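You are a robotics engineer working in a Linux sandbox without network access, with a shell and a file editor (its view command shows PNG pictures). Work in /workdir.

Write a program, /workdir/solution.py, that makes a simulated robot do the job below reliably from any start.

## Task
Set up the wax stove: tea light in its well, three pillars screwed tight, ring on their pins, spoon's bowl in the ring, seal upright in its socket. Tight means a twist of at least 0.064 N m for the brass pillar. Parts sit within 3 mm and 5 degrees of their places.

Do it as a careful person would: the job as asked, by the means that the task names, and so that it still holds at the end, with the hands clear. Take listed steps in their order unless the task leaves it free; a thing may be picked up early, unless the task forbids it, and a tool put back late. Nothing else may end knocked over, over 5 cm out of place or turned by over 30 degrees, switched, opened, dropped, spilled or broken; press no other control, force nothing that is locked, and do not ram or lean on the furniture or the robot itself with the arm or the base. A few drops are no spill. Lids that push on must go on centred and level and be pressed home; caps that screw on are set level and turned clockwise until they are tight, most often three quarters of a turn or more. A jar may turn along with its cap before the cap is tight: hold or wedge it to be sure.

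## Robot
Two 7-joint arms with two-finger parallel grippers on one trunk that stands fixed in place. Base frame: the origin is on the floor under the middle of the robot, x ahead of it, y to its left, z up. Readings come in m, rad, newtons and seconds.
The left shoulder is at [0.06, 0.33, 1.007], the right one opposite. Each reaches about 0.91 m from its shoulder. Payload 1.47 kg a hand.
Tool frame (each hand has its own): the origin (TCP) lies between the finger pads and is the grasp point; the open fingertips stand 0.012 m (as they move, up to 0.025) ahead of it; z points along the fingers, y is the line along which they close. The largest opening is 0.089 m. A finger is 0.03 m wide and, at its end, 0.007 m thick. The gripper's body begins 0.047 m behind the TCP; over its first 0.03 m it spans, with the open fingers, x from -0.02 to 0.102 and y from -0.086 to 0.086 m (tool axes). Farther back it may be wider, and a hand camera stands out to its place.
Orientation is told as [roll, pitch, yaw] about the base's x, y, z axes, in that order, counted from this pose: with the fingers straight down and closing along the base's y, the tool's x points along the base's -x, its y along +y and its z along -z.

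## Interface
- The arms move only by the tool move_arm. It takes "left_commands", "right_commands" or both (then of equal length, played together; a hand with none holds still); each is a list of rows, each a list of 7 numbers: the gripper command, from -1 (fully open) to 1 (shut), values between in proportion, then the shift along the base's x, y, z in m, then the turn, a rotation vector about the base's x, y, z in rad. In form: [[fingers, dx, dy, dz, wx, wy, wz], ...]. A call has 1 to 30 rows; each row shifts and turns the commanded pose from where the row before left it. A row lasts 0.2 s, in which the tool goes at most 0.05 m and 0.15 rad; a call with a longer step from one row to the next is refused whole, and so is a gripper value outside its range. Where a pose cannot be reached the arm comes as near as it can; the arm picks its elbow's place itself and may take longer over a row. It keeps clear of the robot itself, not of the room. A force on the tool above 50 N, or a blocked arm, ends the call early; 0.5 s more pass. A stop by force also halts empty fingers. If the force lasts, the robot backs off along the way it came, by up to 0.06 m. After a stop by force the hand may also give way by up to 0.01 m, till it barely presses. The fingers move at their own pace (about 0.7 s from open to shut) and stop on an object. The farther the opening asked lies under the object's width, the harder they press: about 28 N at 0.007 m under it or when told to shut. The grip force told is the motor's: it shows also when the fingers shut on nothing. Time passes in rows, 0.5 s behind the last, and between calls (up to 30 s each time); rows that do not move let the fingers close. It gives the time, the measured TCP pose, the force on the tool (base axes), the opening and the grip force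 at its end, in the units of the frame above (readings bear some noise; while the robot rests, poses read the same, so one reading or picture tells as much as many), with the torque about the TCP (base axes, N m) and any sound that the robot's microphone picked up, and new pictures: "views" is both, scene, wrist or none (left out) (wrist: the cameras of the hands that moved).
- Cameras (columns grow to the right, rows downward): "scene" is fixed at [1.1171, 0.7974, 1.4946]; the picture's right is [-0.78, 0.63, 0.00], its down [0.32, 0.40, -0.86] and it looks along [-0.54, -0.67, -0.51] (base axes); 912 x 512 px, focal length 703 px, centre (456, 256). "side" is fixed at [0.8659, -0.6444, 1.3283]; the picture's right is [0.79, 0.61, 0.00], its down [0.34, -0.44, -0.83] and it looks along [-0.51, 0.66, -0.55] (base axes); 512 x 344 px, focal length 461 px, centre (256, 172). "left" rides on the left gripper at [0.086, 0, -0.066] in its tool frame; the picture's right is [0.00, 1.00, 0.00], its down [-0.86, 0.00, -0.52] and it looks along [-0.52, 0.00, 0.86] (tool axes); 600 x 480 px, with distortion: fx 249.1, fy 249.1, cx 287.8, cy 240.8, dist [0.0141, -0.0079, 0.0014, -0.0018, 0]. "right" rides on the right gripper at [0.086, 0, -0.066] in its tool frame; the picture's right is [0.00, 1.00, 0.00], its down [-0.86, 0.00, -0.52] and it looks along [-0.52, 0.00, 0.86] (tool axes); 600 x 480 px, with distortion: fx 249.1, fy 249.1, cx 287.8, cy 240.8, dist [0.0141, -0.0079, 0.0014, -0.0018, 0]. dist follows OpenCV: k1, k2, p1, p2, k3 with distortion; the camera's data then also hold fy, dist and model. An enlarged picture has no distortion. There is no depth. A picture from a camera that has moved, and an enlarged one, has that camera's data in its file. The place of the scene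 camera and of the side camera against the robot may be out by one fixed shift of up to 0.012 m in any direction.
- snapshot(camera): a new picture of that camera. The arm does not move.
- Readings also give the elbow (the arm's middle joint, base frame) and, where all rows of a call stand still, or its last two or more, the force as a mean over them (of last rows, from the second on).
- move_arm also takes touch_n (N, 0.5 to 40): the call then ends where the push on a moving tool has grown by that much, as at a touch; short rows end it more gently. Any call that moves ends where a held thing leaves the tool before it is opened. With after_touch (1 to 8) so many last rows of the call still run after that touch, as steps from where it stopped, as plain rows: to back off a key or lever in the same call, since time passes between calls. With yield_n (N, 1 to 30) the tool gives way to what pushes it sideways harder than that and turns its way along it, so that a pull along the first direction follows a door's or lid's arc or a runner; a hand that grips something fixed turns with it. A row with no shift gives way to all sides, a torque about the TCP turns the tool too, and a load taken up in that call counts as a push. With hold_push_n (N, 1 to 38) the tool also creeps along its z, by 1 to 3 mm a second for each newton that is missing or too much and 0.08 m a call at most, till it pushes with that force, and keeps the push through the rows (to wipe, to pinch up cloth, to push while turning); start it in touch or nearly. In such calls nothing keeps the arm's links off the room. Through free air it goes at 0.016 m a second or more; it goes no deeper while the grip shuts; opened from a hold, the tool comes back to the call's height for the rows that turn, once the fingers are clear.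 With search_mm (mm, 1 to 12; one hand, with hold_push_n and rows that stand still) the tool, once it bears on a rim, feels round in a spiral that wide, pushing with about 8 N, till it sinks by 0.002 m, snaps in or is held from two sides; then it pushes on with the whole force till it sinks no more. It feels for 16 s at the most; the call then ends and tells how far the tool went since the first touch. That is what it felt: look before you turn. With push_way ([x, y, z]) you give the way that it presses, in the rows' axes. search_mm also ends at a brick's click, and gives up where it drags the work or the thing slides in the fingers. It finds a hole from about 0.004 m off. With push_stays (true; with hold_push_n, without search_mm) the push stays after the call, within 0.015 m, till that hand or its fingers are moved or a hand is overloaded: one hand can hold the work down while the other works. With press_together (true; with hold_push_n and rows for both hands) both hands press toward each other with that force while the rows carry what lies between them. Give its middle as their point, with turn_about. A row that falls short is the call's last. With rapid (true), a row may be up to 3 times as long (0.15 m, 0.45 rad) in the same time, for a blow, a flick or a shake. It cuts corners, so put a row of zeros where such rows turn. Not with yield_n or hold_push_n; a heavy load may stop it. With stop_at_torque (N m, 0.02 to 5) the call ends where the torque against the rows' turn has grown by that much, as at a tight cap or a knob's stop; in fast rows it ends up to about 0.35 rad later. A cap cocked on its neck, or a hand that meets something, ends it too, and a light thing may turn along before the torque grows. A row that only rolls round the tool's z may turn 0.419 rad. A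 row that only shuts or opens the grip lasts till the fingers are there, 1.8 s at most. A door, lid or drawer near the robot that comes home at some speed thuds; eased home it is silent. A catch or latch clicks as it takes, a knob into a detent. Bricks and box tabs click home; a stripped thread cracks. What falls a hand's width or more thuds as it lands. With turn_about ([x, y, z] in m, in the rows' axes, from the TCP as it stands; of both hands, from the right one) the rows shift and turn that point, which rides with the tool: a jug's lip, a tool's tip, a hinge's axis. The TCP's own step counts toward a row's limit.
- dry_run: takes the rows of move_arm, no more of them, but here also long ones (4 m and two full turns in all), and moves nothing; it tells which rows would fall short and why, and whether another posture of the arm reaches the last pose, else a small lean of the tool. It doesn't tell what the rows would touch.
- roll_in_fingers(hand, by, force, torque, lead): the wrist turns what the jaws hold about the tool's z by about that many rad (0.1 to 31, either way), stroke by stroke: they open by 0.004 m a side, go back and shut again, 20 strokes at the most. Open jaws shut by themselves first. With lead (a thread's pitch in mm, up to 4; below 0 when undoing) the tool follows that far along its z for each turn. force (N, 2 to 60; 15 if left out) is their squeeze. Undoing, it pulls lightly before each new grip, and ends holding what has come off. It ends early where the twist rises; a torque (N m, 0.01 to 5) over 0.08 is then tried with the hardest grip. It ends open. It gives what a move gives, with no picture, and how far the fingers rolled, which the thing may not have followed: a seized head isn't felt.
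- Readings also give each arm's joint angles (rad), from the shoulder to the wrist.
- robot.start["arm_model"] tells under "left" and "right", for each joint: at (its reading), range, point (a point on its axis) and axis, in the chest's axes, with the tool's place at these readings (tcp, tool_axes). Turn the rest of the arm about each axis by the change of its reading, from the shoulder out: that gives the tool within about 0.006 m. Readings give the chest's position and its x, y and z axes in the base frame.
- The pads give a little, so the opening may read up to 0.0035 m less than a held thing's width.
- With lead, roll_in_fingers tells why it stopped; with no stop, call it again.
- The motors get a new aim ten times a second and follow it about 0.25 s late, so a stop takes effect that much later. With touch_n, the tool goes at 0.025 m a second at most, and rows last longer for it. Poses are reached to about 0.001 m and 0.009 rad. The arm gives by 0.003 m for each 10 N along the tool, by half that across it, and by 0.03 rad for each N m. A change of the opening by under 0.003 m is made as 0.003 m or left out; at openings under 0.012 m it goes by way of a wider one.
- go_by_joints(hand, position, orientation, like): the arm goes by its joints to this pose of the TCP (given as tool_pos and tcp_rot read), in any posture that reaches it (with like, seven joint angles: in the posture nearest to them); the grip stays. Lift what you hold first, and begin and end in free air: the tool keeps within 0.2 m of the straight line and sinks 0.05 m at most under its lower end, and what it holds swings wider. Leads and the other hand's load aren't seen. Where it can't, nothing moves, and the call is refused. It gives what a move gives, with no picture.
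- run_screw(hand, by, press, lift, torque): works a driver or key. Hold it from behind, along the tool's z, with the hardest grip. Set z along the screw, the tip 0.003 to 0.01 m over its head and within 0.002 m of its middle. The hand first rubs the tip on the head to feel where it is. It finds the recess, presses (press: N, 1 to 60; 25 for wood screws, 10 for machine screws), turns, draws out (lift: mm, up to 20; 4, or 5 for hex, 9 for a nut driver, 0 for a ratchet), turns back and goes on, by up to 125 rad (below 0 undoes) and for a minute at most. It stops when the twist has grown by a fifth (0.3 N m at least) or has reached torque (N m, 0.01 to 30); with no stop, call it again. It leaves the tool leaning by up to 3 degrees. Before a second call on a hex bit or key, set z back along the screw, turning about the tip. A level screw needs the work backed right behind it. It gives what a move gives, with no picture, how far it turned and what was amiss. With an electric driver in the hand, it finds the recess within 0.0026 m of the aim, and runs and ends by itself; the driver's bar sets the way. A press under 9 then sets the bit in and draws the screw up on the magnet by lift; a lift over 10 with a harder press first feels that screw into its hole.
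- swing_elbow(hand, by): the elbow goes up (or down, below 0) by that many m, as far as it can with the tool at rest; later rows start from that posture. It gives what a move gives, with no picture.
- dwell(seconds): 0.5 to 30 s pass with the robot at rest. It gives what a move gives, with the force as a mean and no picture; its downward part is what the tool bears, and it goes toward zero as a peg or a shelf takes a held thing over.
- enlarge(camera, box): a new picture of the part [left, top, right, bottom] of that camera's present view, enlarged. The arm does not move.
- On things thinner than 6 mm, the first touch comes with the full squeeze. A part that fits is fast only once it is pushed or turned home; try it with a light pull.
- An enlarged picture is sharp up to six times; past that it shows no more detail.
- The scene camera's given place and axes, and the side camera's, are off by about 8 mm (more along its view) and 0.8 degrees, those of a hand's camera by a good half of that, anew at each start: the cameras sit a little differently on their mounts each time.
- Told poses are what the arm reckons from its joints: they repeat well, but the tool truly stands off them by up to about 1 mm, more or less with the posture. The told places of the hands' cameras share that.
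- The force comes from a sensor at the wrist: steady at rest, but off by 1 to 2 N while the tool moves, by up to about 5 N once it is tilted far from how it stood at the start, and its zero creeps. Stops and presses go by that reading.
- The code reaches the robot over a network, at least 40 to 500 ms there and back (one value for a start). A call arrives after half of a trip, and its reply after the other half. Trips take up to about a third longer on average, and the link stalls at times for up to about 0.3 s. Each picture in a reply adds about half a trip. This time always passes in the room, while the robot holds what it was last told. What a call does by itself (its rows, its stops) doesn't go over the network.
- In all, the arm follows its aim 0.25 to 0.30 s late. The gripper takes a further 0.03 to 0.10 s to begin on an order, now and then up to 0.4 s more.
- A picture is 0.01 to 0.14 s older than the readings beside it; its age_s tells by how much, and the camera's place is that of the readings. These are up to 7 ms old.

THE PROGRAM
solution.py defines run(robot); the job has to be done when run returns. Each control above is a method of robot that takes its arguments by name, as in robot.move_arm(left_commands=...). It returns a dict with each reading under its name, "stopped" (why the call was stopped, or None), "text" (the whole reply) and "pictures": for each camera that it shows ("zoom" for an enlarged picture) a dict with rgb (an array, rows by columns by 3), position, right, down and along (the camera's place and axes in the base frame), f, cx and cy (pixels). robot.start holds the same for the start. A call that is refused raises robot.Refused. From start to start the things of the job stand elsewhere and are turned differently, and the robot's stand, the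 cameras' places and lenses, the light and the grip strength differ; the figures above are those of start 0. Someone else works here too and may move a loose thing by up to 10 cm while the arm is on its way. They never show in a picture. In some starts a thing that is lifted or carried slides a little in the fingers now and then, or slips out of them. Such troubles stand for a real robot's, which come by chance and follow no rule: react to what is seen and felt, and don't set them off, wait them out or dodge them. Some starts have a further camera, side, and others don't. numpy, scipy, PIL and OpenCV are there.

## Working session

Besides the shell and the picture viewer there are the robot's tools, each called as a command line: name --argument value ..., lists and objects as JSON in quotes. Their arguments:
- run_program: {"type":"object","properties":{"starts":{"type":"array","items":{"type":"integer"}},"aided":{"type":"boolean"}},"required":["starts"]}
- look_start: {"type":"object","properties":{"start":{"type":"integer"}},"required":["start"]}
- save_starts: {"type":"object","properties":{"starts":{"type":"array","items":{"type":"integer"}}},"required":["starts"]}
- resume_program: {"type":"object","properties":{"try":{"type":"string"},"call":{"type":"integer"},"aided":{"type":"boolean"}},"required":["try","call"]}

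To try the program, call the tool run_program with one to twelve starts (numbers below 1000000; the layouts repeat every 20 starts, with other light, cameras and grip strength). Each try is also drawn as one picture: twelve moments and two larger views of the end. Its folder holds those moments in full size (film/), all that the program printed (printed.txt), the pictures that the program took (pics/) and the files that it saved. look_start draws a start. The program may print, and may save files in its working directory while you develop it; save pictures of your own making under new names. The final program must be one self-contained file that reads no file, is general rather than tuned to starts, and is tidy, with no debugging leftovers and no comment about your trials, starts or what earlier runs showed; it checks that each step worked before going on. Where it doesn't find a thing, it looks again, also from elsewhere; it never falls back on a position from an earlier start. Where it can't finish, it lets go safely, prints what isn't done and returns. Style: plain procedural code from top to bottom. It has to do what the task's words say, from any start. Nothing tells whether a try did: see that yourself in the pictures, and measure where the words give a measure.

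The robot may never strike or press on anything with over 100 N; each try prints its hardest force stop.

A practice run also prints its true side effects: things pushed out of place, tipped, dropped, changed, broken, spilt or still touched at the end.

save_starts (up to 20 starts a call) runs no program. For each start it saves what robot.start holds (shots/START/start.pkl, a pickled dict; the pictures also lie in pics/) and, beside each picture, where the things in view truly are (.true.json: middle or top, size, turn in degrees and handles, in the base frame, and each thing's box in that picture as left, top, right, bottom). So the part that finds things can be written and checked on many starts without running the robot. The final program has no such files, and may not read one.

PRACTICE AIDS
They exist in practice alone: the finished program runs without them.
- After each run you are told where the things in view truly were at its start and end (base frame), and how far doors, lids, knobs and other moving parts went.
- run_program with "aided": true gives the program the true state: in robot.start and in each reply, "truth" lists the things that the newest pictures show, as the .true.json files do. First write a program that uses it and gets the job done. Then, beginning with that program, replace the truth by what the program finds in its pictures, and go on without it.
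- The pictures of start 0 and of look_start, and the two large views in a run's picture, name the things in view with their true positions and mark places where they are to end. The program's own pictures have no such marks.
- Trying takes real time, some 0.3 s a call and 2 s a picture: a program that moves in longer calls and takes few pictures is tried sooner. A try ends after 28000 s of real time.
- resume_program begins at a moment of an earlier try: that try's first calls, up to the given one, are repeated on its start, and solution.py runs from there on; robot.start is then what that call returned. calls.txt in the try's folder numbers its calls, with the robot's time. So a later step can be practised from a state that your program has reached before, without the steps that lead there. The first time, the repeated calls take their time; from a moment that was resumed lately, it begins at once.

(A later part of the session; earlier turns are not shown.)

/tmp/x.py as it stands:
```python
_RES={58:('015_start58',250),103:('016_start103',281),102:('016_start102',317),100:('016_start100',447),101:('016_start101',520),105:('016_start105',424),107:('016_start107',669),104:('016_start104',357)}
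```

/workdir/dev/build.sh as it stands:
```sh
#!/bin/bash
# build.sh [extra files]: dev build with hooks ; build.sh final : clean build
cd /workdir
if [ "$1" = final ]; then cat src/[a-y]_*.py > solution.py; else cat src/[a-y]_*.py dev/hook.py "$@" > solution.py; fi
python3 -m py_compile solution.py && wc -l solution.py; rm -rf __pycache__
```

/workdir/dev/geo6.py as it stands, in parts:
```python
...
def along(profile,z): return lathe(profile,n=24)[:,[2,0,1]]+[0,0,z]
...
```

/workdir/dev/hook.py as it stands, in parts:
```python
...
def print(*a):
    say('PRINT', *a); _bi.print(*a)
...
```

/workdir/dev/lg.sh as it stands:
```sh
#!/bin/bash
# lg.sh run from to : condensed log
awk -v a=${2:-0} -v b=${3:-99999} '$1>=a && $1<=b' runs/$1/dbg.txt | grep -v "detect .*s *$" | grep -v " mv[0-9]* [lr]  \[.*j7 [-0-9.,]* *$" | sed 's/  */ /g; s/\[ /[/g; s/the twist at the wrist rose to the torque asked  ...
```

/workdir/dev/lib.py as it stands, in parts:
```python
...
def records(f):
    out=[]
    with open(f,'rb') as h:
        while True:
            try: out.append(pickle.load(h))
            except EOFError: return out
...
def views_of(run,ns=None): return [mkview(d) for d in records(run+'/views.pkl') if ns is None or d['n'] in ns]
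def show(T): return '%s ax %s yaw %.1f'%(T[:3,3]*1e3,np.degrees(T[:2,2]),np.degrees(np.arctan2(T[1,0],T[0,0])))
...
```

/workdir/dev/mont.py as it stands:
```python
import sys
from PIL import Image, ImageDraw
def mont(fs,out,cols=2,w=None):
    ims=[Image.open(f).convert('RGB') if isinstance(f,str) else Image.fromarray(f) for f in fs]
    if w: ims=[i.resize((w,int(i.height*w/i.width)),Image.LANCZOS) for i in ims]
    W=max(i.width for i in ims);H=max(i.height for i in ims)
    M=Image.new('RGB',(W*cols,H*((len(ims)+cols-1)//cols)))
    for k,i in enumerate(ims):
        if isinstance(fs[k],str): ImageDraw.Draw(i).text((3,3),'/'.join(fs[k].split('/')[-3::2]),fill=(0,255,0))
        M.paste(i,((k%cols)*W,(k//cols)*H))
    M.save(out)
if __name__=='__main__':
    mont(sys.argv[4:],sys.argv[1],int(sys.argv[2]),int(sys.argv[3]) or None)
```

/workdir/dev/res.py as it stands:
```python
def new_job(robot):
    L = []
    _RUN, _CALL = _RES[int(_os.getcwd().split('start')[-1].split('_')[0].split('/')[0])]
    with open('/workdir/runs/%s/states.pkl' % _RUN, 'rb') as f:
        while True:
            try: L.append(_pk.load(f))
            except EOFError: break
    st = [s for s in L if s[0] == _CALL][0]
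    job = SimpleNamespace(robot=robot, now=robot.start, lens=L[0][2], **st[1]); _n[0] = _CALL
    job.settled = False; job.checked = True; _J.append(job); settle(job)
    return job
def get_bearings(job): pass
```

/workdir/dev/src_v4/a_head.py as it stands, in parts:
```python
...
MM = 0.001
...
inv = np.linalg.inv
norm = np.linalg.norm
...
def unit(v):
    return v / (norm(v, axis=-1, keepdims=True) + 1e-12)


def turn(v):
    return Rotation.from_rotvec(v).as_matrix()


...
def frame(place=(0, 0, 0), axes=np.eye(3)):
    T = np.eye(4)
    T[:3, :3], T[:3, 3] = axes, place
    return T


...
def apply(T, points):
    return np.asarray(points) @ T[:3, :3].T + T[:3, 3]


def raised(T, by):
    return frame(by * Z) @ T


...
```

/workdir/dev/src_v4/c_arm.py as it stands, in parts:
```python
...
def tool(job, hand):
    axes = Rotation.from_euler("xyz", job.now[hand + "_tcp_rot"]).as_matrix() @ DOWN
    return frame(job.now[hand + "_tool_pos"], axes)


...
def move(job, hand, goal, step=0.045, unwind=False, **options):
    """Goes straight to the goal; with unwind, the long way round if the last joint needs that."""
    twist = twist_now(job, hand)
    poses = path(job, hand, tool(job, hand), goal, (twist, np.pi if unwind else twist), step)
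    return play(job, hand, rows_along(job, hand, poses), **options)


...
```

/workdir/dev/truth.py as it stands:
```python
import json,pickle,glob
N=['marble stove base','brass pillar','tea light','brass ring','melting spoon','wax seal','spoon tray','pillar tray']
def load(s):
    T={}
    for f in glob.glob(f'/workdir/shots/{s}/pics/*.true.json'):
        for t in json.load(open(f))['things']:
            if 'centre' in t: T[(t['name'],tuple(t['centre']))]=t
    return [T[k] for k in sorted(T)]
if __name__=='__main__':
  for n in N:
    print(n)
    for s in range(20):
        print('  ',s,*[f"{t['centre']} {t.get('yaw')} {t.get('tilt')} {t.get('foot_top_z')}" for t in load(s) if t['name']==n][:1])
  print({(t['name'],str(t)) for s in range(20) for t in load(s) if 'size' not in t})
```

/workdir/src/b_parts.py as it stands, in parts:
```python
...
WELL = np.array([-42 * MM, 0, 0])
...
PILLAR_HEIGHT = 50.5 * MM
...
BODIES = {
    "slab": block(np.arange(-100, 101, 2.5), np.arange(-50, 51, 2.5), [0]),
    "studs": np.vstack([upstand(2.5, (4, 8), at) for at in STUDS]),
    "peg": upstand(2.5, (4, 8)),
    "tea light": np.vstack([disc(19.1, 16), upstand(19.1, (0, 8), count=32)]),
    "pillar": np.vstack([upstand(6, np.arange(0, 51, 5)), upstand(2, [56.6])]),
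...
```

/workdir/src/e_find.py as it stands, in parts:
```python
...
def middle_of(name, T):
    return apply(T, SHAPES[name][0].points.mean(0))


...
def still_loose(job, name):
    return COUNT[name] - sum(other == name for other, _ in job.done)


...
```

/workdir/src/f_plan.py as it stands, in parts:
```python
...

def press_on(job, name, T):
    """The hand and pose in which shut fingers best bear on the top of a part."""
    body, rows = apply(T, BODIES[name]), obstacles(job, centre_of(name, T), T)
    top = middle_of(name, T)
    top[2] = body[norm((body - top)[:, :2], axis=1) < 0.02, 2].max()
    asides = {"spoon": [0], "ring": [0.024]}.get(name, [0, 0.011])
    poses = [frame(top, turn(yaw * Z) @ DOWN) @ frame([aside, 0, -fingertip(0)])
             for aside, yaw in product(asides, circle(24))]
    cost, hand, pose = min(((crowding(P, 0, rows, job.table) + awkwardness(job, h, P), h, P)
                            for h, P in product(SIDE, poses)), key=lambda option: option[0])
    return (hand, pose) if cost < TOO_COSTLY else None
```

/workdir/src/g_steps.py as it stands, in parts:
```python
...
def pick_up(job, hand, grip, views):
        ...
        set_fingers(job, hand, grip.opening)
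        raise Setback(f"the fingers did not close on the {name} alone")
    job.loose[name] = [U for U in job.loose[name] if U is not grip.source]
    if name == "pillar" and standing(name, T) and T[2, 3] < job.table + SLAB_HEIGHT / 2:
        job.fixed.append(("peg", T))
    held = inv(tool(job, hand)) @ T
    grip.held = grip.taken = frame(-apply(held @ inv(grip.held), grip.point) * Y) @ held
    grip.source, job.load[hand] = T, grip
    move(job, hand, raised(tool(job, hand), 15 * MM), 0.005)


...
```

```bash
cd /workdir; grep "BRING" runs/026_start109/dbg.txt | head -20; grep "BRING\|PRINT\|DROP" runs/026_start110/dbg.txt | tail -20; echo '_RES={109:("026_start109",225),110:("026_start110",440)}' > /tmp/x.py; dev/build.sh dev/res.py /tmp/x.py
```

```text
  82.7 BRING tea light after call 50
 136.1 BRING tea light after call 77
 197.8 BRING pillar after call 118
 336.6 BRING pillar after call 161
 479.7 BRING pillar after call 204
 519.5 BRING pillar after call 225
 587.5 BRING pillar after call 252
 639.6 BRING pillar after call 274
 702.3 BRING pillar after call 299
 772.0 BRING pillar after call 326
 824.5 BRING pillar after call 348
 887.3 BRING pillar after call 373
 959.4 BRING pillar after call 402
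1026.6 BRING pillar after call 429
 891.2 PRINT Setback: the spoon left the fingers
 891.2 BRING spoon after call 440
1028.2 PRINT Setback: the spoon did not go down into its place
1038.6 BRING spoon after call 567
1081.1 PRINT Setback: the fingers met something beside the spoon
1082.3 BRING spoon after call 590
1107.0 PRINT Setback: no good way was found to take the spoon as it lay
1107.0 BRING spoon after call 603
1155.5 PRINT Setback: the fingers met something beside the spoon
1156.7 BRING spoon after call 625
1180.3 PRINT Setback: no good way was found to take the spoon as it lay
1180.3 BRING spoon after call 638
1227.9 PRINT Setback: the fingers met something beside the spoon
1229.2 BRING spoon after call 660
1253.3 PRINT Setback: no good way was found to take the spoon as it lay
1253.3 BRING spoon after call 673
1301.1 PRINT Setback: the fingers met something beside the spoon
1302.3 BRING spoon after call 695
1326.2 PRINT Setback: no good way was found to take the spoon as it lay
1326.2 PRINT Stopped: one step failed too often. Not done: spoon, seal
1591 solution.py
```

```bash
cd /workdir; sed -i 's/job.checked = True;/job.checked = bool(still_loose(job, "ring"));/' dev/res.py; dev/build.sh dev/res.py /tmp/x.py
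```

```text
1591 solution.py
```

resume_program --try "026_start109" --call 225 --aided true

```text
start 109: the program ran to its end; ended at 1032 s after 256 calls; force stops 0; side effects: none; picture: runs/027_start109/film.png
truly, at the start (base frame, m): marble stove base middle [0.613, -0.022, 0.776], turned -95.0 degrees; tea light middle [0.481, 0.248, 0.775], turned -55.0 degrees; brass ring middle [0.538, -0.198, 0.783], turned -86.0 degrees; melting spoon middle [0.464, -0.23, 0.784], turned -86.0 degrees; wax seal middle [0.634, -0.202, 0.801], turned -119.0 degrees; brass pillar middle [0.529, 0.315, 0.796], turned -64.0 degrees; brass pillar middle [0.553, 0.265, 0.796], turned -64.0 degrees; brass pillar middle [0.577, 0.216, 0.796], turned -64.0 degrees; spoon tray middle [0.513, -0.239, 0.772], turned -86.0 degrees; pillar tray middle [0.522, 0.25, 0.767], turned -64.0 degrees; brush cap middle [0.7, -0.307, 0.768], turned 10.0 degrees
truly, at the end (base frame, m): marble stove base middle [0.61, -0.021, 0.776], turned -95.0 degrees; tea light middle [0.614, 0.021, 0.786], turned -74.0 degrees; brass ring middle [0.612, 0.021, 0.837], turned 145.0 degrees; melting spoon middle [0.601, 0.062, 0.838], turned 105.0 degrees; wax seal middle [0.603, -0.079, 0.815], turned -89.0 degrees; brass pillar middle [0.596, -0.003, 0.811], turned 19.0 degrees; brass pillar middle [0.641, 0.019, 0.812], turned -30.0 degrees; brass pillar middle [0.6, 0.047, 0.811], turned -31.0 degrees; spoon tray middle [0.513, -0.239, 0.772], turned -86.0 degrees; pillar tray middle [0.522, 0.25, 0.767], turned -64.0 degrees
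Setback: the pillar left the fingers
The wax stove is set up.
```

resume_program --try "026_start110" --call 440 --aided true

```text
start 110: the program ran to its end; ended at 1435 s after 414 calls; force stops 0; side effects: none; picture: runs/028_start110/film.png
truly, at the start (base frame, m): marble stove base middle [0.481, 0.08, 0.774], turned -154.0 degrees; tea light middle [0.482, 0.38, 0.775], turned 52.0 degrees; brass ring middle [0.54, -0.076, 0.783], turned -89.0 degrees; melting spoon middle [0.464, -0.104, 0.784], turned -89.0 degrees; wax seal middle [0.478, -0.245, 0.801], turned 166.0 degrees; brass pillar middle [0.536, 0.4, 0.796], turned -96.0 degrees; brass pillar middle [0.53, 0.345, 0.796], turned -96.0 degrees; brass pillar middle [0.525, 0.291, 0.796], turned -96.0 degrees; pillar tray middle [0.495, 0.349, 0.767], turned -96.0 degrees; spoon tray middle [0.513, -0.116, 0.772], turned -89.0 degrees; lemon pencil middle [0.738, 0.314, 0.769], turned -119.0 degrees; brush cap middle [0.65, -0.207, 0.768], turned 10.0 degrees; yellow pencil middle [0.745, 0.31, 0.769], turned -119.0 degrees
truly, at the end (base frame, m): marble stove base middle [0.481, 0.081, 0.774], turned -153.0 degrees; tea light middle [0.518, 0.101, 0.784], turned 46.0 degrees; brass ring middle [0.518, 0.1, 0.835], turned 27.0 degrees; melting spoon middle [0.559, 0.11, 0.837], turned 14.0 degrees; wax seal middle [0.429, 0.056, 0.813], turned -158.0 degrees; brass pillar middle [0.531, 0.074, 0.81], turned 16.0 degrees; brass pillar middle [0.534, 0.124, 0.81], turned 174.0 degrees; brass pillar middle [0.489, 0.102, 0.81], turned -15.0 degrees; pillar tray middle [0.496, 0.349, 0.767], turned -96.0 degrees
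Setback: the spoon did not go down into its place
Setback: not seen in place: ring
Setback: not seen in place: spoon
Setback: not seen in place: ring
The wax stove is set up.
```

```bash
cd /workdir; grep "PRINT\|search_mm\|PLAN\|BRING" runs/027_start109/dbg.txt | cut -c1-220; echo; grep "PRINT\|search_mm\|PLAN\|BRING\|fit ring\|fit spoon\|detect ring" runs/028_start110/dbg.txt | cut -c1-220
```

```text
 520.7 BRING pillar after call 226
 549.4 PLAN pillar right 1.5s cost 1.5 open 26 held [-46.8   0.    5.6] ax [63.6 -0. ] yaw -176.3 seat [  10.5 -109.9  -11.2] ax [-75.8 -14.2] yaw -69.9 lean 0.45 tw 3.63 st 0.398 lean 0.45 tw 2.08 st 0.437
 587.0 PRINT Setback: the pillar left the fingers
 587.0 BRING pillar after call 254
 617.7 PLAN pillar left 2.5s cost 2.0 open 26 held [21.9 -0.  46.2] ax [-55.4  -0. ] yaw 161.4 seat [-16.9 -14.5   0. ] ax [0. 0.] yaw 140.0 lean 0.60 tw 1.28 st 0.526 lean 0.99 tw 1.20 st 0.502
 671.8 #300 mv3 l hold_push_n=5 search_mm=3 [574.4 -17.  828.2] F [0.2, 0.6, 1.4] gap 11.5 j7 0.8,0.1,-1.3,-0.9 row 3 (left hand): it sank and bears again, or is held from two sides; the commanded pose is now the measure
 780.2 BRING ring after call 323
 818.6 PLAN ring right 0.9s cost 3.6 open 89 held [-0.  -0.  13.7] ax [0. 0.] yaw 135.8 seat [-42.    0.   50.5] ax [0. 0.] yaw 0.0 lean 0.01 tw 0.45 st 0.423 lean 0.03 tw 2.99 st 0.577
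 877.8 #375 mv3 r hold_push_n=5 search_mm=3 [610.4  21.9 851.8] F [0.2, 0.2, -2.0] gap 79.2 j7 0.8,-0.4,0.3,-0.4 row 3 (right hand): it sank and bears again, or is held from two sides; the commanded pose is now the measu
 889.8 BRING spoon after call 385
 911.5 PLAN spoon right 1.5s cost 0.3 open 26 held [64.   0.  20.9] ax [-0.1 -0.6] yaw 180.0 seat [-42.    0.   57.5] ax [0. 0.] yaw -160.2 lean 0.00 tw 1.69 st 0.342 lean 0.04 tw 5.11 st 0.600
 962.9 BRING seal after call 431
 971.3 PLAN seal right 0.7s cost 0.1 open 38 held [ 0.   0.  77.9] ax [-0. -0.] yaw 10.4 seat [ 58.   0. -10.] ax [0. 0.] yaw 110.0 lean 0.00 tw 3.19 st 0.520 lean 0.03 tw 3.13 st 0.524
1031.8 PRINT The wax stove is set up.

 900.7    fit ring [445, 448] [518.4 100.6 831.8] ax [-0.2 -0. ] yaw -33.2 q 0.94 moved [ 0.3  0.1 -0.4] ERR [-0.6  0.6  0.3] t180
 900.7 BRING spoon after call 448
 937.5 PLAN spoon right 2.5s cost 3.1 open 26 held [92.  -0.1 19.8] ax [-3.6  1.7] yaw 180.0 seat [-42.    0.   57.5] ax [0. 0.] yaw 160.2 lean 0.25 tw 0.81 st 0.624 lean 0.07 tw 0.56 st 0.618
 944.3    fit spoon [468] [504.5  61.3 794.9] ax [18.3 -2.5] yaw -11.8 q 0.96 moved [-0.5 -0.   0.6] ERR [-0.6  0.1 -0.2] t18
 944.3    fit spoon [458, 461, 468] [504.9  61.3 794.5] ax [17.5 -2. ] yaw -11.8 q 0.88 moved [-0.1 -0.   0.2] ERR [ 0.   0.1 -0. ] t18
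 951.1    fit spoon [472] [504.8  61.2 795.2] ax [18.4 -3.5] yaw -11.7 q 0.98 moved [-0.2 -0.1  0.7] ERR [-0.4  0.2 -0.2] t18
 951.1    fit spoon [458, 461, 468, 472] [504.7  61.2 794.9] ax [17.7 -2.1] yaw -11.7 q 0.91 moved [-0.2 -0.1  0.4] ERR [-0.2  0.1  0.2] t18
1048.4 PRINT Setback: the spoon did not go down into its place
1064.7    fit ring [582, 585] [518.4 100.1 831.6] ax [-0.9  0.3] yaw -33.8 q 0.06 moved [ 0.5 -0.4 -0.5] ERR [ 29.3 -58.8  57.1] t156
1072.7    fit ring [588, 591] [518.1 100.5 829.5] ax [ 0.8 -0.9] yaw -33.5 q 0.14 moved [ 0.1 -0.1 -2.7] ERR [ 29.1 -58.5  55. ] t156
1081.8    fit ring [594, 597] [519.  100.9 830.8] ax [0.  0.5] yaw -33.1 q 0.08 moved [ 0.9  0.2 -1.6] ERR [ 30.  -58.1  56.3] t156
1081.8 PRINT Setback: not seen in place: ring
1081.8 BRING ring after call 597
1095.0    detect ring [601, 604] 2.7s r0.70 [489.9 158.3 775. ] ax [-10.4  20.9] yaw 82.2 ERR [0.3 0.5 0.2] t156
1107.0    detect ring [607, 610] 1.4s r0.84 [490.1 158.3 775.6] ax [-10.4  21. ] yaw 82.2 ERR [0.5 0.6 0.8] t156
1107.0 PLAN ring left 0.9s cost 6.4 open 89 held [-0.7  0.  17.2] ax [11.5 -0. ] yaw -144.0 seat [-42.    0.   50.5] ax [0. 0.] yaw -120.0 lean 0.61 tw 2.46 st 0.292 lean 0.20 tw 2.59 st 0.400
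1113.7    fit ring [615] [490.1 158.6 776. ] ax [-10.5  20.9] yaw 82.3 q 0.98 moved [-0.   0.2  0.4] ERR [0.5 0.8 1.2] t156
1113.7    fit ring [607, 610, 615] [490.1 158.4 775.6] ax [-10.4  21. ] yaw 82.2 q 0.97 moved [0.  0.1 0. ] ERR [0.5 0.7 0.8] t156
1120.5    fit ring [619] [489.8 158.8 775.4] ax [-10.5  20.8] yaw 82.3 q 0.99 moved [-0.3  0.3 -0.2] ERR [0.1 1.  0.6] t156
1120.5    fit ring [607, 610, 615, 619] [490.  158.5 775.6] ax [-10.3  20.8] yaw 82.2 q 0.96 moved [-0.1  0.1  0. ] ERR [0.4 0.8 0.9] t156
1144.2 #636 mv3 l hold_push_n=5 search_mm=3 [517.6 102.1 849.1] F [0.6, 0.0, -2.0] gap 77.2 j7 -0.3,0.8,-0.1,-0.6 row 3 (left hand): it sank and bears again, or is held from two sides; the commanded pose is now the measu
1155.3    fit ring [643, 646] [518.9 100.5 831.8] ax [-0.1 -0.2] yaw 87.6 q 0.93 moved [-0.1 -0.1 -0.3] ERR [0.9 0.5 0.3] t180
1155.3 BRING spoon after call 646
1174.3 PLAN spoon left 3.2s cost 6.1 open 17 held [-88.5  -0.3  -4.6] ax [17.9  6.2] yaw -0.0 seat [-42.    0.   57.5] ax [0. 0.] yaw 170.1 lean 0.00 tw 3.49 st 0.529 lean 0.33 tw 3.81 st 0.434
1183.9    fit spoon [663] [507.2  60.9 794.3] ax [17.7 -9.1] yaw -7.5 q 0.94 moved [-0.1 -0.1  0.2] ERR [ 0.5  0.9 -1.1] t20
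1183.9    fit spoon [655, 658, 663] [507.4  60.8 794.4] ax [17.1 -9. ] yaw -7.5 q 0.95 moved [ 0.1 -0.1  0.3] ERR [ 0.9  0.9 -0.6] t20
1190.4    fit spoon [667] [506.9  60.9 794.3] ax [17.4 -8.2] yaw -7.4 q 0.73 moved [-0.5  0.1 -0.2] ERR [ 0.4  1.  -0.9] t20
1190.4    fit spoon [655, 658, 663, 667] [507.4  60.8 794.4] ax [17.1 -8.6] yaw -7.4 q 0.89 moved [-0.  0. -0.] ERR [ 0.9  0.9 -0.6] t20
1238.3    fit ring [710, 713] [520.1 100.1 836.5] ax [4.1 6.2] yaw 90.0 q 0.80 moved [ 0.9 -0.6  4.4] ERR [ 1.3  0.5 -0. ] t172
1238.3    fit spoon [710, 713] [519.8 100.8 843.4] ax [4.  5.7] yaw 16.2 q 0.97 moved [0.7 0.1 4.2] ERR [ 0.3  0.4 -0.4] t8
1247.0    fit ring [716, 719] [520.  100.  836.6] ax [4.1 6.1] yaw 90.0 q 0.77 moved [ 0.8 -0.7  4.4] ERR [1.2 0.3 0.1] t172
1247.0    fit spoon [716, 719] [519.7 100.7 843.6] ax [4.3 5.6] yaw 16.4 q 0.98 moved [0.6 0.  4.3] ERR [ 0.2  0.4 -0.5] t8
1256.7    fit ring [722, 725] [520.  100.1 836.4] ax [4.1 6.2] yaw 90.0 q 0.79 moved [ 0.9 -0.6  4.2] ERR [ 1.3  0.5 -0.1] t172
1256.7    fit spoon [722, 725] [519.8 100.8 843.3] ax [4.  5.6] yaw 16.4 q 0.97 moved [0.7 0.  4.1] ERR [ 0.3  0.6 -0.5] t8
1256.7 PRINT Setback: not seen in place: spoon
1264.4    fit ring [728, 731] [520.1 100.4 836.1] ax [4.1 6.1] yaw 90.0 q 0.81 moved [ 1.  -0.5  4.2] ERR [ 1.3  0.7 -0.4] t172
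1272.4    fit ring [734, 737] [519.9 100.2 836. ] ax [4.2 6.1] yaw 90.0 q 0.77 moved [ 1.  -0.7  4.3] ERR [ 1.1  0.6 -0.5] t172
1281.9    fit ring [740, 743] [520.2 100.2 836.3] ax [4.1 6.1] yaw 90.0 q 0.79 moved [ 1.  -0.5  4.3] ERR [ 1.4  0.6 -0.2] t172
1281.9 PRINT Setback: not seen in place: ring
1281.9 BRING ring after call 743
1290.4    detect ring [746, 749] 2.3s r0.62 [520.  100.3 836.2] ax [4.2 6.2] yaw 90.0 ERR [ 1.2  0.6 -0.3] t172
1302.8    detect ring [752, 755] 3.5s r0.57 [519.8 100.2 836.1] ax [4.3 6.1] yaw 90.0 ERR [ 1.1  0.6 -0.4] t172
1302.8 PLAN ring left 0.6s cost 0.6 open 89 held [-0.   0.  13.7] ax [ 0. -0.] yaw -89.8 seat [-42.    0.   50.5] ax [0. 0.] yaw -120.0 lean 0.13 tw 3.60 st 0.453 lean 0.00 tw 3.55 st 0.445
1312.2    fit ring [760] [520.3 100.4 836.7] ax [4.3 6.2] yaw 90.1 q 0.69 moved [0.4 0.2 0.6] ERR [1.5 0.8 0.2] t172
1312.2    fit ring [752, 755, 760] [519.8 100.3 836.1] ax [4.4 6.1] yaw 90.0 q 0.71 moved [-0.  0.  0.] ERR [ 1.1  0.6 -0.4] t172
1316.6    fit ring [764] [520.2 100.3 836.4] ax [4.3 6.2] yaw 90.1 q 0.69 moved [0.3 0.  0.3] ERR [ 1.4  0.6 -0.2] t172
1316.6    fit ring [752, 755, 760, 764] [519.9 100.3 836.1] ax [4.4 6.2] yaw 90.0 q 0.71 moved [ 0. -0.  0.] ERR [ 1.1  0.6 -0.4] t172
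1343.3    fit ring [785, 788] [519.2 100.8 831.8] ax [-0.1 -0.1] yaw 86.9 q 0.80 moved [ 0.2  0.1 -0.4] ERR [1.2 0.8 0.3] t180
1343.3 BRING spoon after call 788
1371.9    fit ring [803, 806] [519.2 100.8 831.6] ax [-0.1 -0.1] yaw 86.9 q 0.95 moved [ 0.2  0.1 -0.5] ERR [1.2 0.8 0.1] t180
1371.9    fit spoon [803, 806] [518.4 100.7 838.5] ax [-0.1 -0.3] yaw 13.8 q 0.97 moved [-0.5  0.1 -0.6] ERR [ 0.7  0.9 -0.2] t0
1371.9 BRING seal after call 806
1384.1 PLAN seal right 0.4s cost 0.1 open 38 held [ 0.  -0.  77.9] ax [-0.  0.] yaw 9.8 seat [ 58.   0. -10.] ax [0. 0.] yaw -170.0 lean 0.00 tw 3.17 st 0.359 lean 0.00 tw 3.14 st 0.466
1431.0    fit ring [850, 853] [518.2 100.7 831.7] ax [-0.1 -0.1] yaw 86.8 q 0.97 moved [ 0.3  0.1 -0.4] ERR [0.2 0.7 0.2] t180
1431.0    fit spoon [850, 853] [517.5 100.7 838.6] ax [-0.2  0.2] yaw 13.8 q 0.96 moved [-0.4  0.  -0.6] ERR [-0.3  0.8 -0.1] t0
1435.0 PRINT The wax stove is set up.
```

View /workdir/runs/028_start110/film.png

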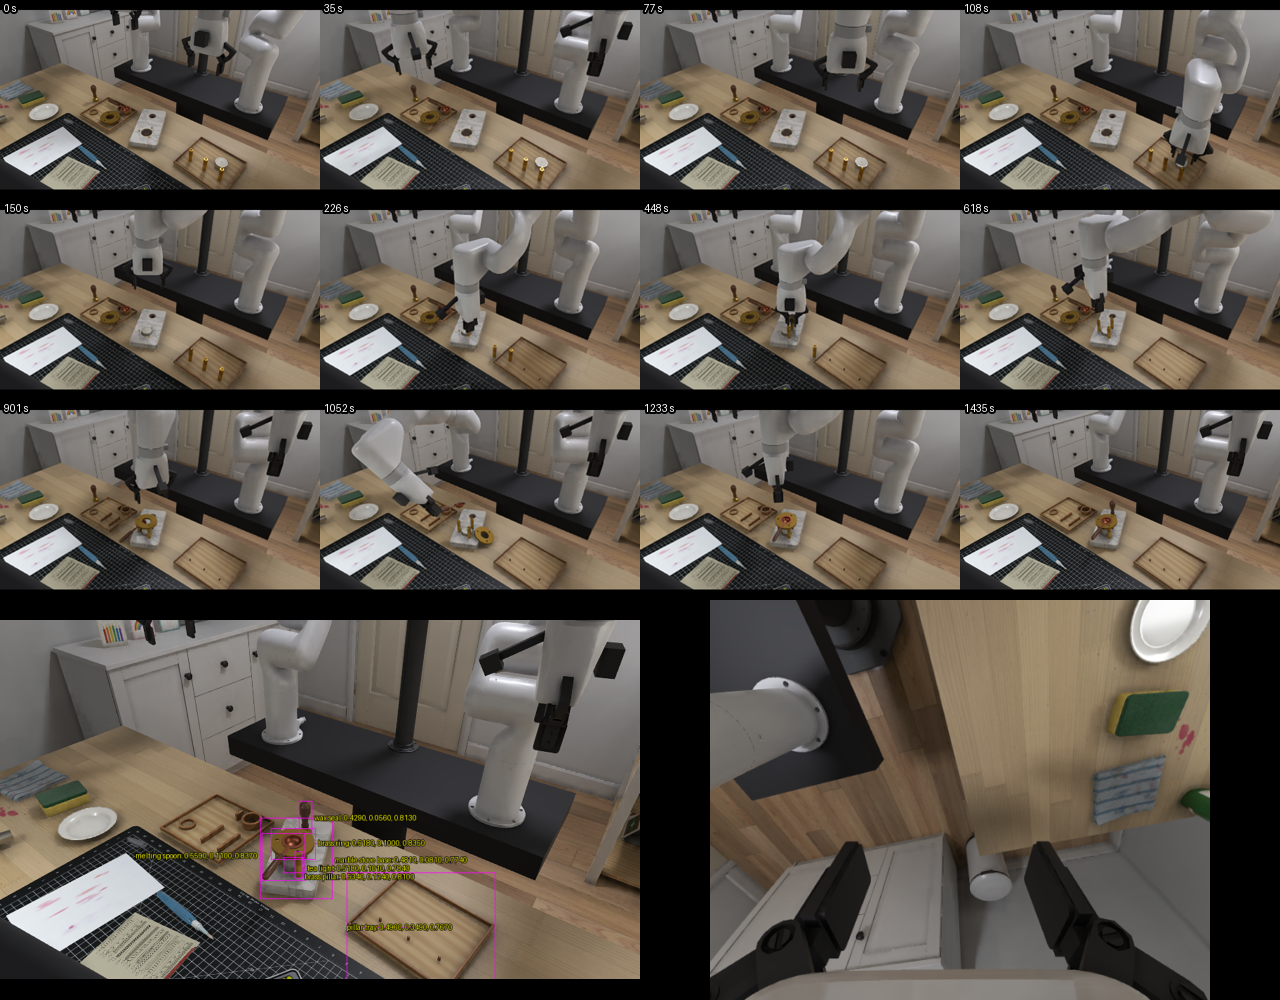

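```bash
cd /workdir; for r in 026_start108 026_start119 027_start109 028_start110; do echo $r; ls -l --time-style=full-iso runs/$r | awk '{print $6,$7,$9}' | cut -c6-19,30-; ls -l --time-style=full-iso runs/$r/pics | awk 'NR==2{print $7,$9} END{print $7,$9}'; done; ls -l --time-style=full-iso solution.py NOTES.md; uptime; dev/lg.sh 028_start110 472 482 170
```

```text
026_start108

01-01 00:00:00 calls.txt
12-24 22:29:57 dbg.txt
12-24 22:32:23 film
01-01 00:00:00 film.png
12-24 22:29:46 fits.pkl
12-24 22:29:46 pics
12-24 22:29:57 printed.txt
12-24 21:31:52 solution.py
12-24 22:26:08 states.pkl
12-24 22:29:46 views.pkl
00:00:00.000000000 000_left.json
00:00:00.000000000 583_zoom.png
026_start119

01-01 00:00:00 calls.txt
12-24 22:31:31 dbg.txt
12-24 22:34:05 film
01-01 00:00:00 film.png
12-24 22:14:47 fits.pkl
12-24 22:31:20 pics
12-24 22:31:31 printed.txt
12-24 21:31:54 solution.py
12-24 22:15:28 states.pkl
12-24 22:31:20 views.pkl
00:00:00.000000000 000_left.json
00:00:00.000000000 513_zoom.png
027_start109

01-01 00:00:00 calls.txt
12-24 23:58:26 dbg.txt
12-24 23:59:56 film
01-01 00:00:00 film.png
12-24 23:58:17 fits.pkl
12-24 23:58:16 pics
12-24 23:58:26 printed.txt
12-24 23:12:48 solution.py
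12-24 23:54:38 states.pkl
12-24 23:58:16 views.pkl
00:00:00.000000000 267_zoom.json
00:00:00.000000000 528_zoom.png
028_start110

01-01 00:00:00 calls.txt
12-25 00:37:12 dbg.txt
12-25 00:38:28 film
01-01 00:00:00 film.png
12-25 00:37:09 fits.pkl
12-25 00:37:08 pics
12-25 00:37:12 printed.txt
12-25 00:02:32 solution.py
12-25 00:35:42 states.pkl
12-25 00:37:08 views.pkl
00:00:00.000000000 491_zoom.json
00:00:00.000000000 908_zoom.png
-rw-r--r-- 1 agent agent  5681 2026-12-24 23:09:13.211517510 +0000 NOTES.md
-rw-r--r-- 1 agent agent 73706 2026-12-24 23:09:21.119517155 +0000 solution.py
 00:39:00 up 14:40,  0 users,  load average: 0.17, 0.09, 0.03
```

```bash
cd /workdir; for r in runs/01[1-9]* runs/02*; do echo $r $(date -r $r/solution.py +%H:%M) $(date -r $r/dbg.txt +%H:%M 2>/dev/null) $(wc -l < $r/calls.txt) $(ls $r/pics/*.png | wc -l); done 2>/dev/null | column -c 200; df -h /workdir | tail -1; du -sh runs; dev/lg.sh 028_start110 950 975 170
```

```text
/dev/vda        252G  5.2G   77G   7% /
3.6G	runs
 950.1 #470 mv2 r touch_n=3 [597.8 42.1 791.3] F [0.3, 0.0, -0.4] gap 25.6 
 951.1 fit spoon [472] [504.8 61.2 795.2] [18.4 -3.5] yaw -11.7 q 0.98 moved [-0.2 -0.1 0.7] ERR [-0.4 0.2 -0.2] t18
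 951.1 fit spoon [458, 461, 468, 472] [504.7 61.2 794.9] [17.7 -2.1] yaw -11.7 q 0.91 moved [-0.2 -0.1 0.4] ERR [-0.2 0.1 0.2] t18
 955.7 TRUE in hand spoon [50.6 -0.2 25.5] est [50.2 -0.2 24.9] tilt 18 z 0.794 call 475
 957.1 TRUE in hand spoon [33.4 -0.6 57.8] est [50.2 -0.2 24.9] tilt 34 z 0.858 call 476
 958.7 TRUE in hand spoon [41.9 -0.4 52. ] est [50.2 -0.2 24.9] tilt 36 z 0.861 call 477
 959.8 load [479] [78.6 -0.5 74.8] [29.9 2.2] yaw 179.6 moved [-14. -0.3 54. ] q 0.14 max 0.92 n 63 SLID ERR [1.1 1.1 -3.4] t36
 959.8 fit base [480] [480.6 81.8 781.7] [-0.1 -0. ] yaw -153.4 q nan moved [0. 0. 0.] ERR [-0.4 0.8 0.7] t0
 966.8 load [484] [78.8 -0.5 73.8] [31.8 2.5] yaw 179.7 moved [0.3 0. -1. ] q 0.97 max 0.97 n 1 SLID ERR [-0.1 0.1 -1.7] t3
 966.8 fit base [485] [480.3 81.7 781.8] [-0.1 -0. ] yaw -153.4 q 0.85 moved [-0.3 -0.1 0.1] ERR [-0.7 0.7 0.8] t0
 969.2 load [488] [78.8 -0.5 73.7] [32.3 2.5] yaw 179.7 moved [0. 0. -0.1] q 0.97 max 0.97 n 1 ERR [0.1 0.3 -0.5] t1
 969.2 fit base [489] [480.7 81.4 781.9] [-0.1 -0. ] yaw -153.4 q 0.72 moved [0.4 -0.3 0.1] ERR [-0.3 0.4 0.9] t0
 971.3 #490 mv3 r touch_n=3 [595.4 28. 879.7] F [0.7, -0.2, -0.7] gap 12.4 
 972.4 load [492] [78.8 -0.5 73.7] [32.1 2.4] yaw 179.7 moved [-0. -0. 0.] q 0.99 max 0.99 n 1 ERR [0.3 0.5 -1.1] t1
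 972.4 fit base [493] [480.8 81.6 782.1] [-0.1 -0. ] yaw -153.5 q 0.77 moved [0.1 0.2 0.2] ERR [-0.2 0.6 1.1] t0
 973.5 #494 mv1 r touch_n=3 [596. 28.5 878.1] F [0.8, -0.1, -1.0] gap 12.4 bash: column: command not found
```

```bash
cd /workdir; for r in runs/01[1-9]* runs/02*; do echo -n "${r:5} $(date -r $r/solution.py +%H:%M) $(date -r $r/dbg.txt +%H:%M 2>/dev/null) $(wc -l < $r/calls.txt) $(ls $r/pics/*.png | wc -l) | "; done 2>/dev/null
```

```text
011_start41 12:54 13:11 350 78 | 011_start42 12:54 13:17 518 141 | 011_start43 12:54 13:13 420 94 | 011_start45 12:54 13:20 806 151 | 011_start47 12:54 13:12 378 88 | 011_start48 12:54 13:16 498 113 | 011_start49 12:54 13:09 334 76 | 011_start64 12:54 13:11 370 81 | 012_start45 13:33 13:51 349 1 | 013_start50 13:56 13:57 7 6 | 013_start51 13:56 13:57 7 6 | 013_start52 13:58 13:58 7 6 | 013_start53 13:57 13:58 8 6 | 013_start54 13:58 13:58 7 6 | 013_start55 13:58 13:58 7 6 | 013_start56 13:57 13:57 7 6 | 013_start57 13:57 13:57 7 6 | 013_start58 13:57 13:57 7 6 | 013_start61 13:56 13:57 8 6 | 013_start62 13:56 13:57 7 6 | 013_start65 13:58 13:58 7 6 | 014_start50 14:00 14:19 358 90 | 015_start51 14:22 14:56 388 93 | 015_start52 14:26 14:55 347 92 | 015_start53 14:22 14:53 378 93 | 015_start54 14:24 14:53 369 91 | 015_start55 14:22 14:53 365 90 | 015_start56 14:24 14:56 369 96 | 015_start57 14:27 14:55 350 90 | 015_start58 14:27 15:00 400 112 | 015_start61 14:22 14:52 366 96 | 015_start62 14:26 14:57 361 91 | 015_start65 14:24 14:54 389 99 | 015_start66 14:24 14:55 347 91 | 016_start100 15:10 15:39 542 140 | 016_start101 15:08 15:38 626 158 | 016_start102 15:08 15:35 460 120 | 016_start103 15:10 15:38 509 152 | 016_start104 15:10 15:33 489 122 | 016_start105 15:10 15:35 524 129 | 016_start106 15:08 15:35 509 123 | 016_start107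 15:08 15:45 768 200 | 017_start102 16:07 16:37 546 54 | 018_start103 16:39 17:10 517 55 | 019_start102 17:15 17:23 247 1 | 020_start100 17:33 18:13 724 66 | 021_start100 18:18 18:21 502 12 | 022_start101 18:23 18:49 582 12 | 023_start105 18:52 19:17 474 12 | 024_start107 19:20 20:34 739 16 | 025_start58 20:40 21:26 402 36 | 026_start108 21:31 22:29 535 126 | 026_start109 21:31 22:31 452 103 | 026_start110 21:33 22:43 708 170 | 026_start111 21:33 22:39 618 147 | 026_start112 21:33 21:57 239 76 | 026_start113 21:33 22:43 610 148 | 026_start118 21:31 22:59 779 186 | 026_start119 21:31 22:31 463 117 | 027_start109 23:12 23:58 481 59 | 028_start110 00:02 00:37 854 108 | 
```

```bash
cd /workdir; python3 - <<'E'
def sub(f,a,b):
    s=open(f).read(); assert s.count(a)==1,(f,a,s.count(a)); open(f,'w').write(s.replace(a,b))
sub('src/g_steps.py','''    move(job, hand, raised(tool(job, hand), 15 * MM), 0.005)
''','''    move(job, hand, frame(15 * MM * Z + from_under_the_ring(job, name, T)) @ tool(job, hand), 0.005)
''')
sub('src/f_plan.py','''def press_on(job, name, T):''','''def from_under_the_ring(job, name, T):
    """The level shift that a part needs before it is lifted, so as not to take the ring along."""
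    if still_loose(job, "ring") or apply(inv(job.base), middle_of(name, T))[2] > PILLAR_HEIGHT:
        return np.zeros(3)
    nearest = min((apply(T, BODIES[name]) - apply(job.base, WELL)) * [1, 1, 0], key=norm)
    return unit(nearest) * max(0, 46 * MM - norm(nearest))


def press_on(job, name, T):''')
E
cat > /tmp/t.py <<'E'
exec(open('dev/lib.py').read())
S=records('runs/028_start110/states.pkl'); 
for s in S:
    job=SimpleNamespace(**s[1])
    for n in job.loose:
        for T in job.loose[n]: print(s[0],n,show(T),from_under_the_ring(job,n,T)*1e3)
job=SimpleNamespace(**S[0][1]); T=frame([.5047,.0612,.7949],turn(np.radians(-11.7)*Z)@turn(np.radians(17.7)*Y))
print(from_under_the_ring(job,'spoon',T)*1e3)
E
python3 /tmp/t.py; grep -n "met something beside" -B12 runs/026_start111/dbg.txt | cut -c1-200 | tail -22
```

```text
448 spoon [573.5   90.8  759.74] ax [0. 0.] yaw 0.0 [10.64 -1.73 -0.  ]
448 seal [ 477.31 -244.17  760.48] ax [-0.01 -0.  ] yaw 0.2 [-0. -0. -0.]
597 ring [518.14 100.67 832.4 ] ax [-0.06 -0.04] yaw -33.4 [0. 0. 0.]
597 spoon [506.72  62.12 877.33] ax [ -6.05 -17.87] yaw -9.3 [0. 0. 0.]
597 seal [ 477.31 -244.17  760.48] ax [-0.01 -0.  ] yaw 0.2 [0. 0. 0.]
646 spoon [507.36  60.99 794.09] ax [16.69 -8.96] yaw -7.5 [ -4.92 -24.92   0.  ]
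646 seal [ 477.31 -244.17  760.48] ax [-0.01 -0.  ] yaw 0.2 [-0. -0. -0.]
743 ring [519.13 100.73 832.03] ax [-0.09 -0.05] yaw 86.7 [0. 0. 0.]
743 spoon [519.06 100.78 839.21] ax [-0.07 -0.04] yaw 16.8 [0. 0. 0.]
743 seal [ 477.31 -244.17  760.48] ax [-0.01 -0.  ] yaw 0.2 [0. 0. 0.]
788 spoon [519.78 100.94 843.01] ax [4.24 5.78] yaw 16.4 [0. 0. 0.]
788 seal [ 477.31 -244.17  760.48] ax [-0.01 -0.  ] yaw 0.2 [-0. -0. -0.]
806 seal [ 477.31 -244.17  760.48] ax [-0.01 -0.  ] yaw 0.2 [-0. -0. -0.]
[ -6.04 -24.6    0.  ]
446-1082.4    detect seal [491, 494] 1.8s r0.88 [ 636.5 -344.5  760.6] ax [-0.  0.] yaw 0.0 ERR [-0.5  0.5  1.6] t0
447-1091.0 #495 mv2 r  [ 625.2 -240.7  916.9] F [-0.5, 0.8, -0.3] gap 88.8 j7 0.0,0.2,-0.1,-1.1 
448-1095.8 #498 mv13 r  [ 651.  -290.6  917.1] F [-0.4, 0.5, 0.1] gap 88.8 j7 0.1,-0.1,0.1,0.4 
449-1097.0    detect spoon [497, 500] 4.0s r0.70 [ 574.5 -284.9  780.1] ax [1.5 0.3] yaw 9.6 ERR [0.3 0.1 0.2] t2
450-1097.0 FOUND spoon [([0.616, -0.278, 0.777], 2)]
451-1097.0 PLAN spoon right 2.6s cost 6.3 open 26 held [-92.    0.   23.1] ax [ 1.5 -0.1] yaw -0.0 seat [-42.    0.   57.5] ax [0. 0.] yaw 160.2 lean 0.00 tw 3.07 st 0.534 lean 0.03 tw 1.27 st 0.506
452-1105.6 #502 mv4 r  [ 665.3 -269.9  885.1] F [0.0, 0.6, -0.1] gap 88.8 j7 0.1,-0.0,0.0,-0.1 
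453-1106.9 #503 mv1 r  [ 665.6 -269.7  885.4] F [-0.1, 0.5, -0.1] gap 25.6 j7 0.1,-0.0,0.0,-0.1 
454-1108.1    fit spoon [505] [ 574.3 -285.1  779.5] ax [2.1 0.3] yaw 9.6 q 0.88 moved [-0.2 -0.2 -0.6] ERR [ 0.1 -0.  -0.8] t2
455-1108.1    fit spoon [497, 500, 505] [ 574.5 -285.   780. ] ax [1.4 0.5] yaw 9.5 q 0.86 moved [ 0.  -0.  -0.1] ERR [0.4 0.1 0.1] t2
456-1111.8 #506 mv7 r touch_n=3 [ 665.3 -270.   823.5] F [-0.2, 0.4, -0.2] gap 25.6 j7 0.1,-0.0,0.0,-0.1 
457-1113.5 #507 mv3 r touch_n=3 [ 665.2 -269.7  809.1] F [-0.4, 0.5, 0.4] gap 25.6 j7 0.1,-0.0,0.0,-0.1 row 3 (right hand): TOUCH
458:1114.7 PRINT Setback: the fingers met something beside the spoon
```

```bash
cd /workdir; sed -n 458,475p runs/026_start111/dbg.txt | cut -c1-220; cat > /tmp/t.py <<'E'
exec(open('dev/lib.py').read())
V=views_of('runs/026_start111',[500,505])
ims=[cv2.cvtColor(v.rgb,cv2.COLOR_BGR2RGB) for v in V]
cv2.imwrite('/tmp/o.png',np.hstack(ims))
S=records('runs/026_start111/states.pkl'); job=SimpleNamespace(**S[-2][1]); print([(n,show(T)) for n,T in job.fixed])
E
python3 /tmp/t.py
```

```text
1114.7 PRINT Setback: the fingers met something beside the spoon
1116.3 #509 mv4 r  [ 665.1 -269.6  900. ] F [0.0, 0.5, -0.1] gap 25.6 j7 0.1,-0.0,-0.0,-0.1 
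1116.3 BRING spoon after call 509
1117.6 #510 mv1 r  [ 665.  -269.5  900. ] F [-0.2, 0.4, -0.3] gap 88.8 j7 0.1,-0.0,-0.0,-0.1 
1118.7 #511 mv2 r  [ 678.7 -248.7  968.7] F [0.1, 0.9, -0.5] gap 88.8 j7 0.1,0.0,-0.0,-0.3 
1123.5 #514 mv13 r  [ 637.4 -343.7  969.5] F [-0.2, 0.4, -0.3] gap 88.8 j7 0.2,-0.2,0.1,1.2 
1124.7    detect spoon [513, 516] 2.0s r0.84 [ 599.6 -267.6  780.1] ax [5. 2.] yaw 11.1 ERR [-0.  -0.5 -0.6] t5
1124.7    detect seal [513, 516] 1.7s r0.77 [ 636.8 -344.8  760.7] ax [0. 0.] yaw 1.0 ERR [-0.1  0.2  1.7] t0
1129.8 #517 mv2 r  [ 653.2 -295.2  914.2] F [-0.7, 0.1, 0.2] gap 88.8 j7 0.2,-0.2,0.1,1.2 
1134.5 #520 mv13 r  [ 675.2 -242.8  914. ] F [0.2, 0.1, 0.2] gap 88.8 j7 0.1,0.1,-0.1,-0.3 
1135.7    detect spoon [519, 522] 2.1s r0.79 [ 599.4 -267.5  780.1] ax [4.8 1.9] yaw 11.1 ERR [-0.2 -0.4 -0.4] t5
1135.7 FOUND spoon [([0.641, -0.259, 0.775], 5)]
1135.7 PLAN spoon right 3.2s cost 8.5 open 56 held [ 5.  -0.  20.5] ax [-0.  0.] yaw 138.9 seat [-42.    0.   57.5] ax [0. 0.] yaw -170.1 lean 0.09 tw 0.63 st 0.497 lean 0.00 tw 4.47 st 0.535
1145.5 #524 mv16 r  [ 604.9 -269.8  891.6] F [0.2, 0.6, 0.0] gap 88.8 j7 -0.3,0.4,-0.2,-2.4 
1146.8 #525 mv1 r  [ 604.9 -269.8  891.4] F [0.0, 0.5, -0.1] gap 56.0 j7 -0.3,0.4,-0.2,-2.4 
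1148.0    fit spoon [527] [ 599.  -267.3  780.6] ax [5.  2.2] yaw 10.9 q 0.98 moved [-0.3  0.2  0.5] ERR [-0.6 -0.3 -0.1] t5
1148.0    fit spoon [519, 522, 527] [ 599.3 -267.4  780. ] ax [4.7 2. ] yaw 11.0 q 0.97 moved [-0.1  0.1 -0.2] ERR [-0.3 -0.4 -0.5] t5
1152.1 #528 mv8 r touch_n=3 [ 606.  -267.9  820.1] F [0.0, 0.5, -0.4] gap 56.0 j7 -0.2,0.4,-0.3,-2.3 
[('tray', '[ 632.73 -232.89  759.29] ax [-0.05  0.11] yaw -88.7'), ('tray floor', '[ 632.73 -232.89  759.29] ax [-0.05  0.11] yaw -88.7'), ('fittings', '[ 632.73 -232.89  759.29] ax [-0.05  0.11] yaw -88.7'), ('tray', '[640.1  270.86 759.21] ax [-0.36  0.24] yaw -88.7'), ('tray floor', '[640.1  270.86 759.21] ax [-0.36  0.24] yaw -88.7'), ('peg', '[675.82 220.45 767.05] ax [-0.01 -0.04] yaw -1.0'), ('peg', '[627.72  42.15 759.68] ax [-0.03  0.01] yaw 0.2'), ('peg', '[674.26 275.66 767.21] ax [ 0.02 -0.02] yaw -0.5'), ('peg', '[673.29 330.57 767.44] ax [ 0.05 -0.02] yaw -1.3'), ('peg', '[658.76 246.31 767.5 ] ax [ 0.04 -0.02] yaw 0.7')]
```

View /tmp/o.png

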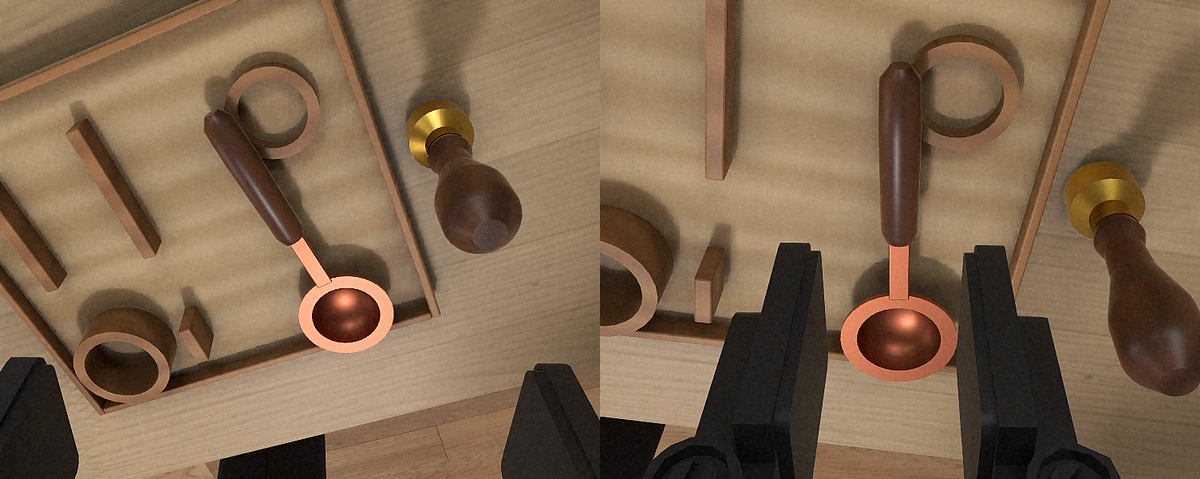

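```bash
cd /workdir; rm -rf dev/src_v5; cp -r src dev/src_v5; dev/build.sh; rm -rf runs/00[1-9]*/pics runs/013*
```

```text
1586 solution.py
```

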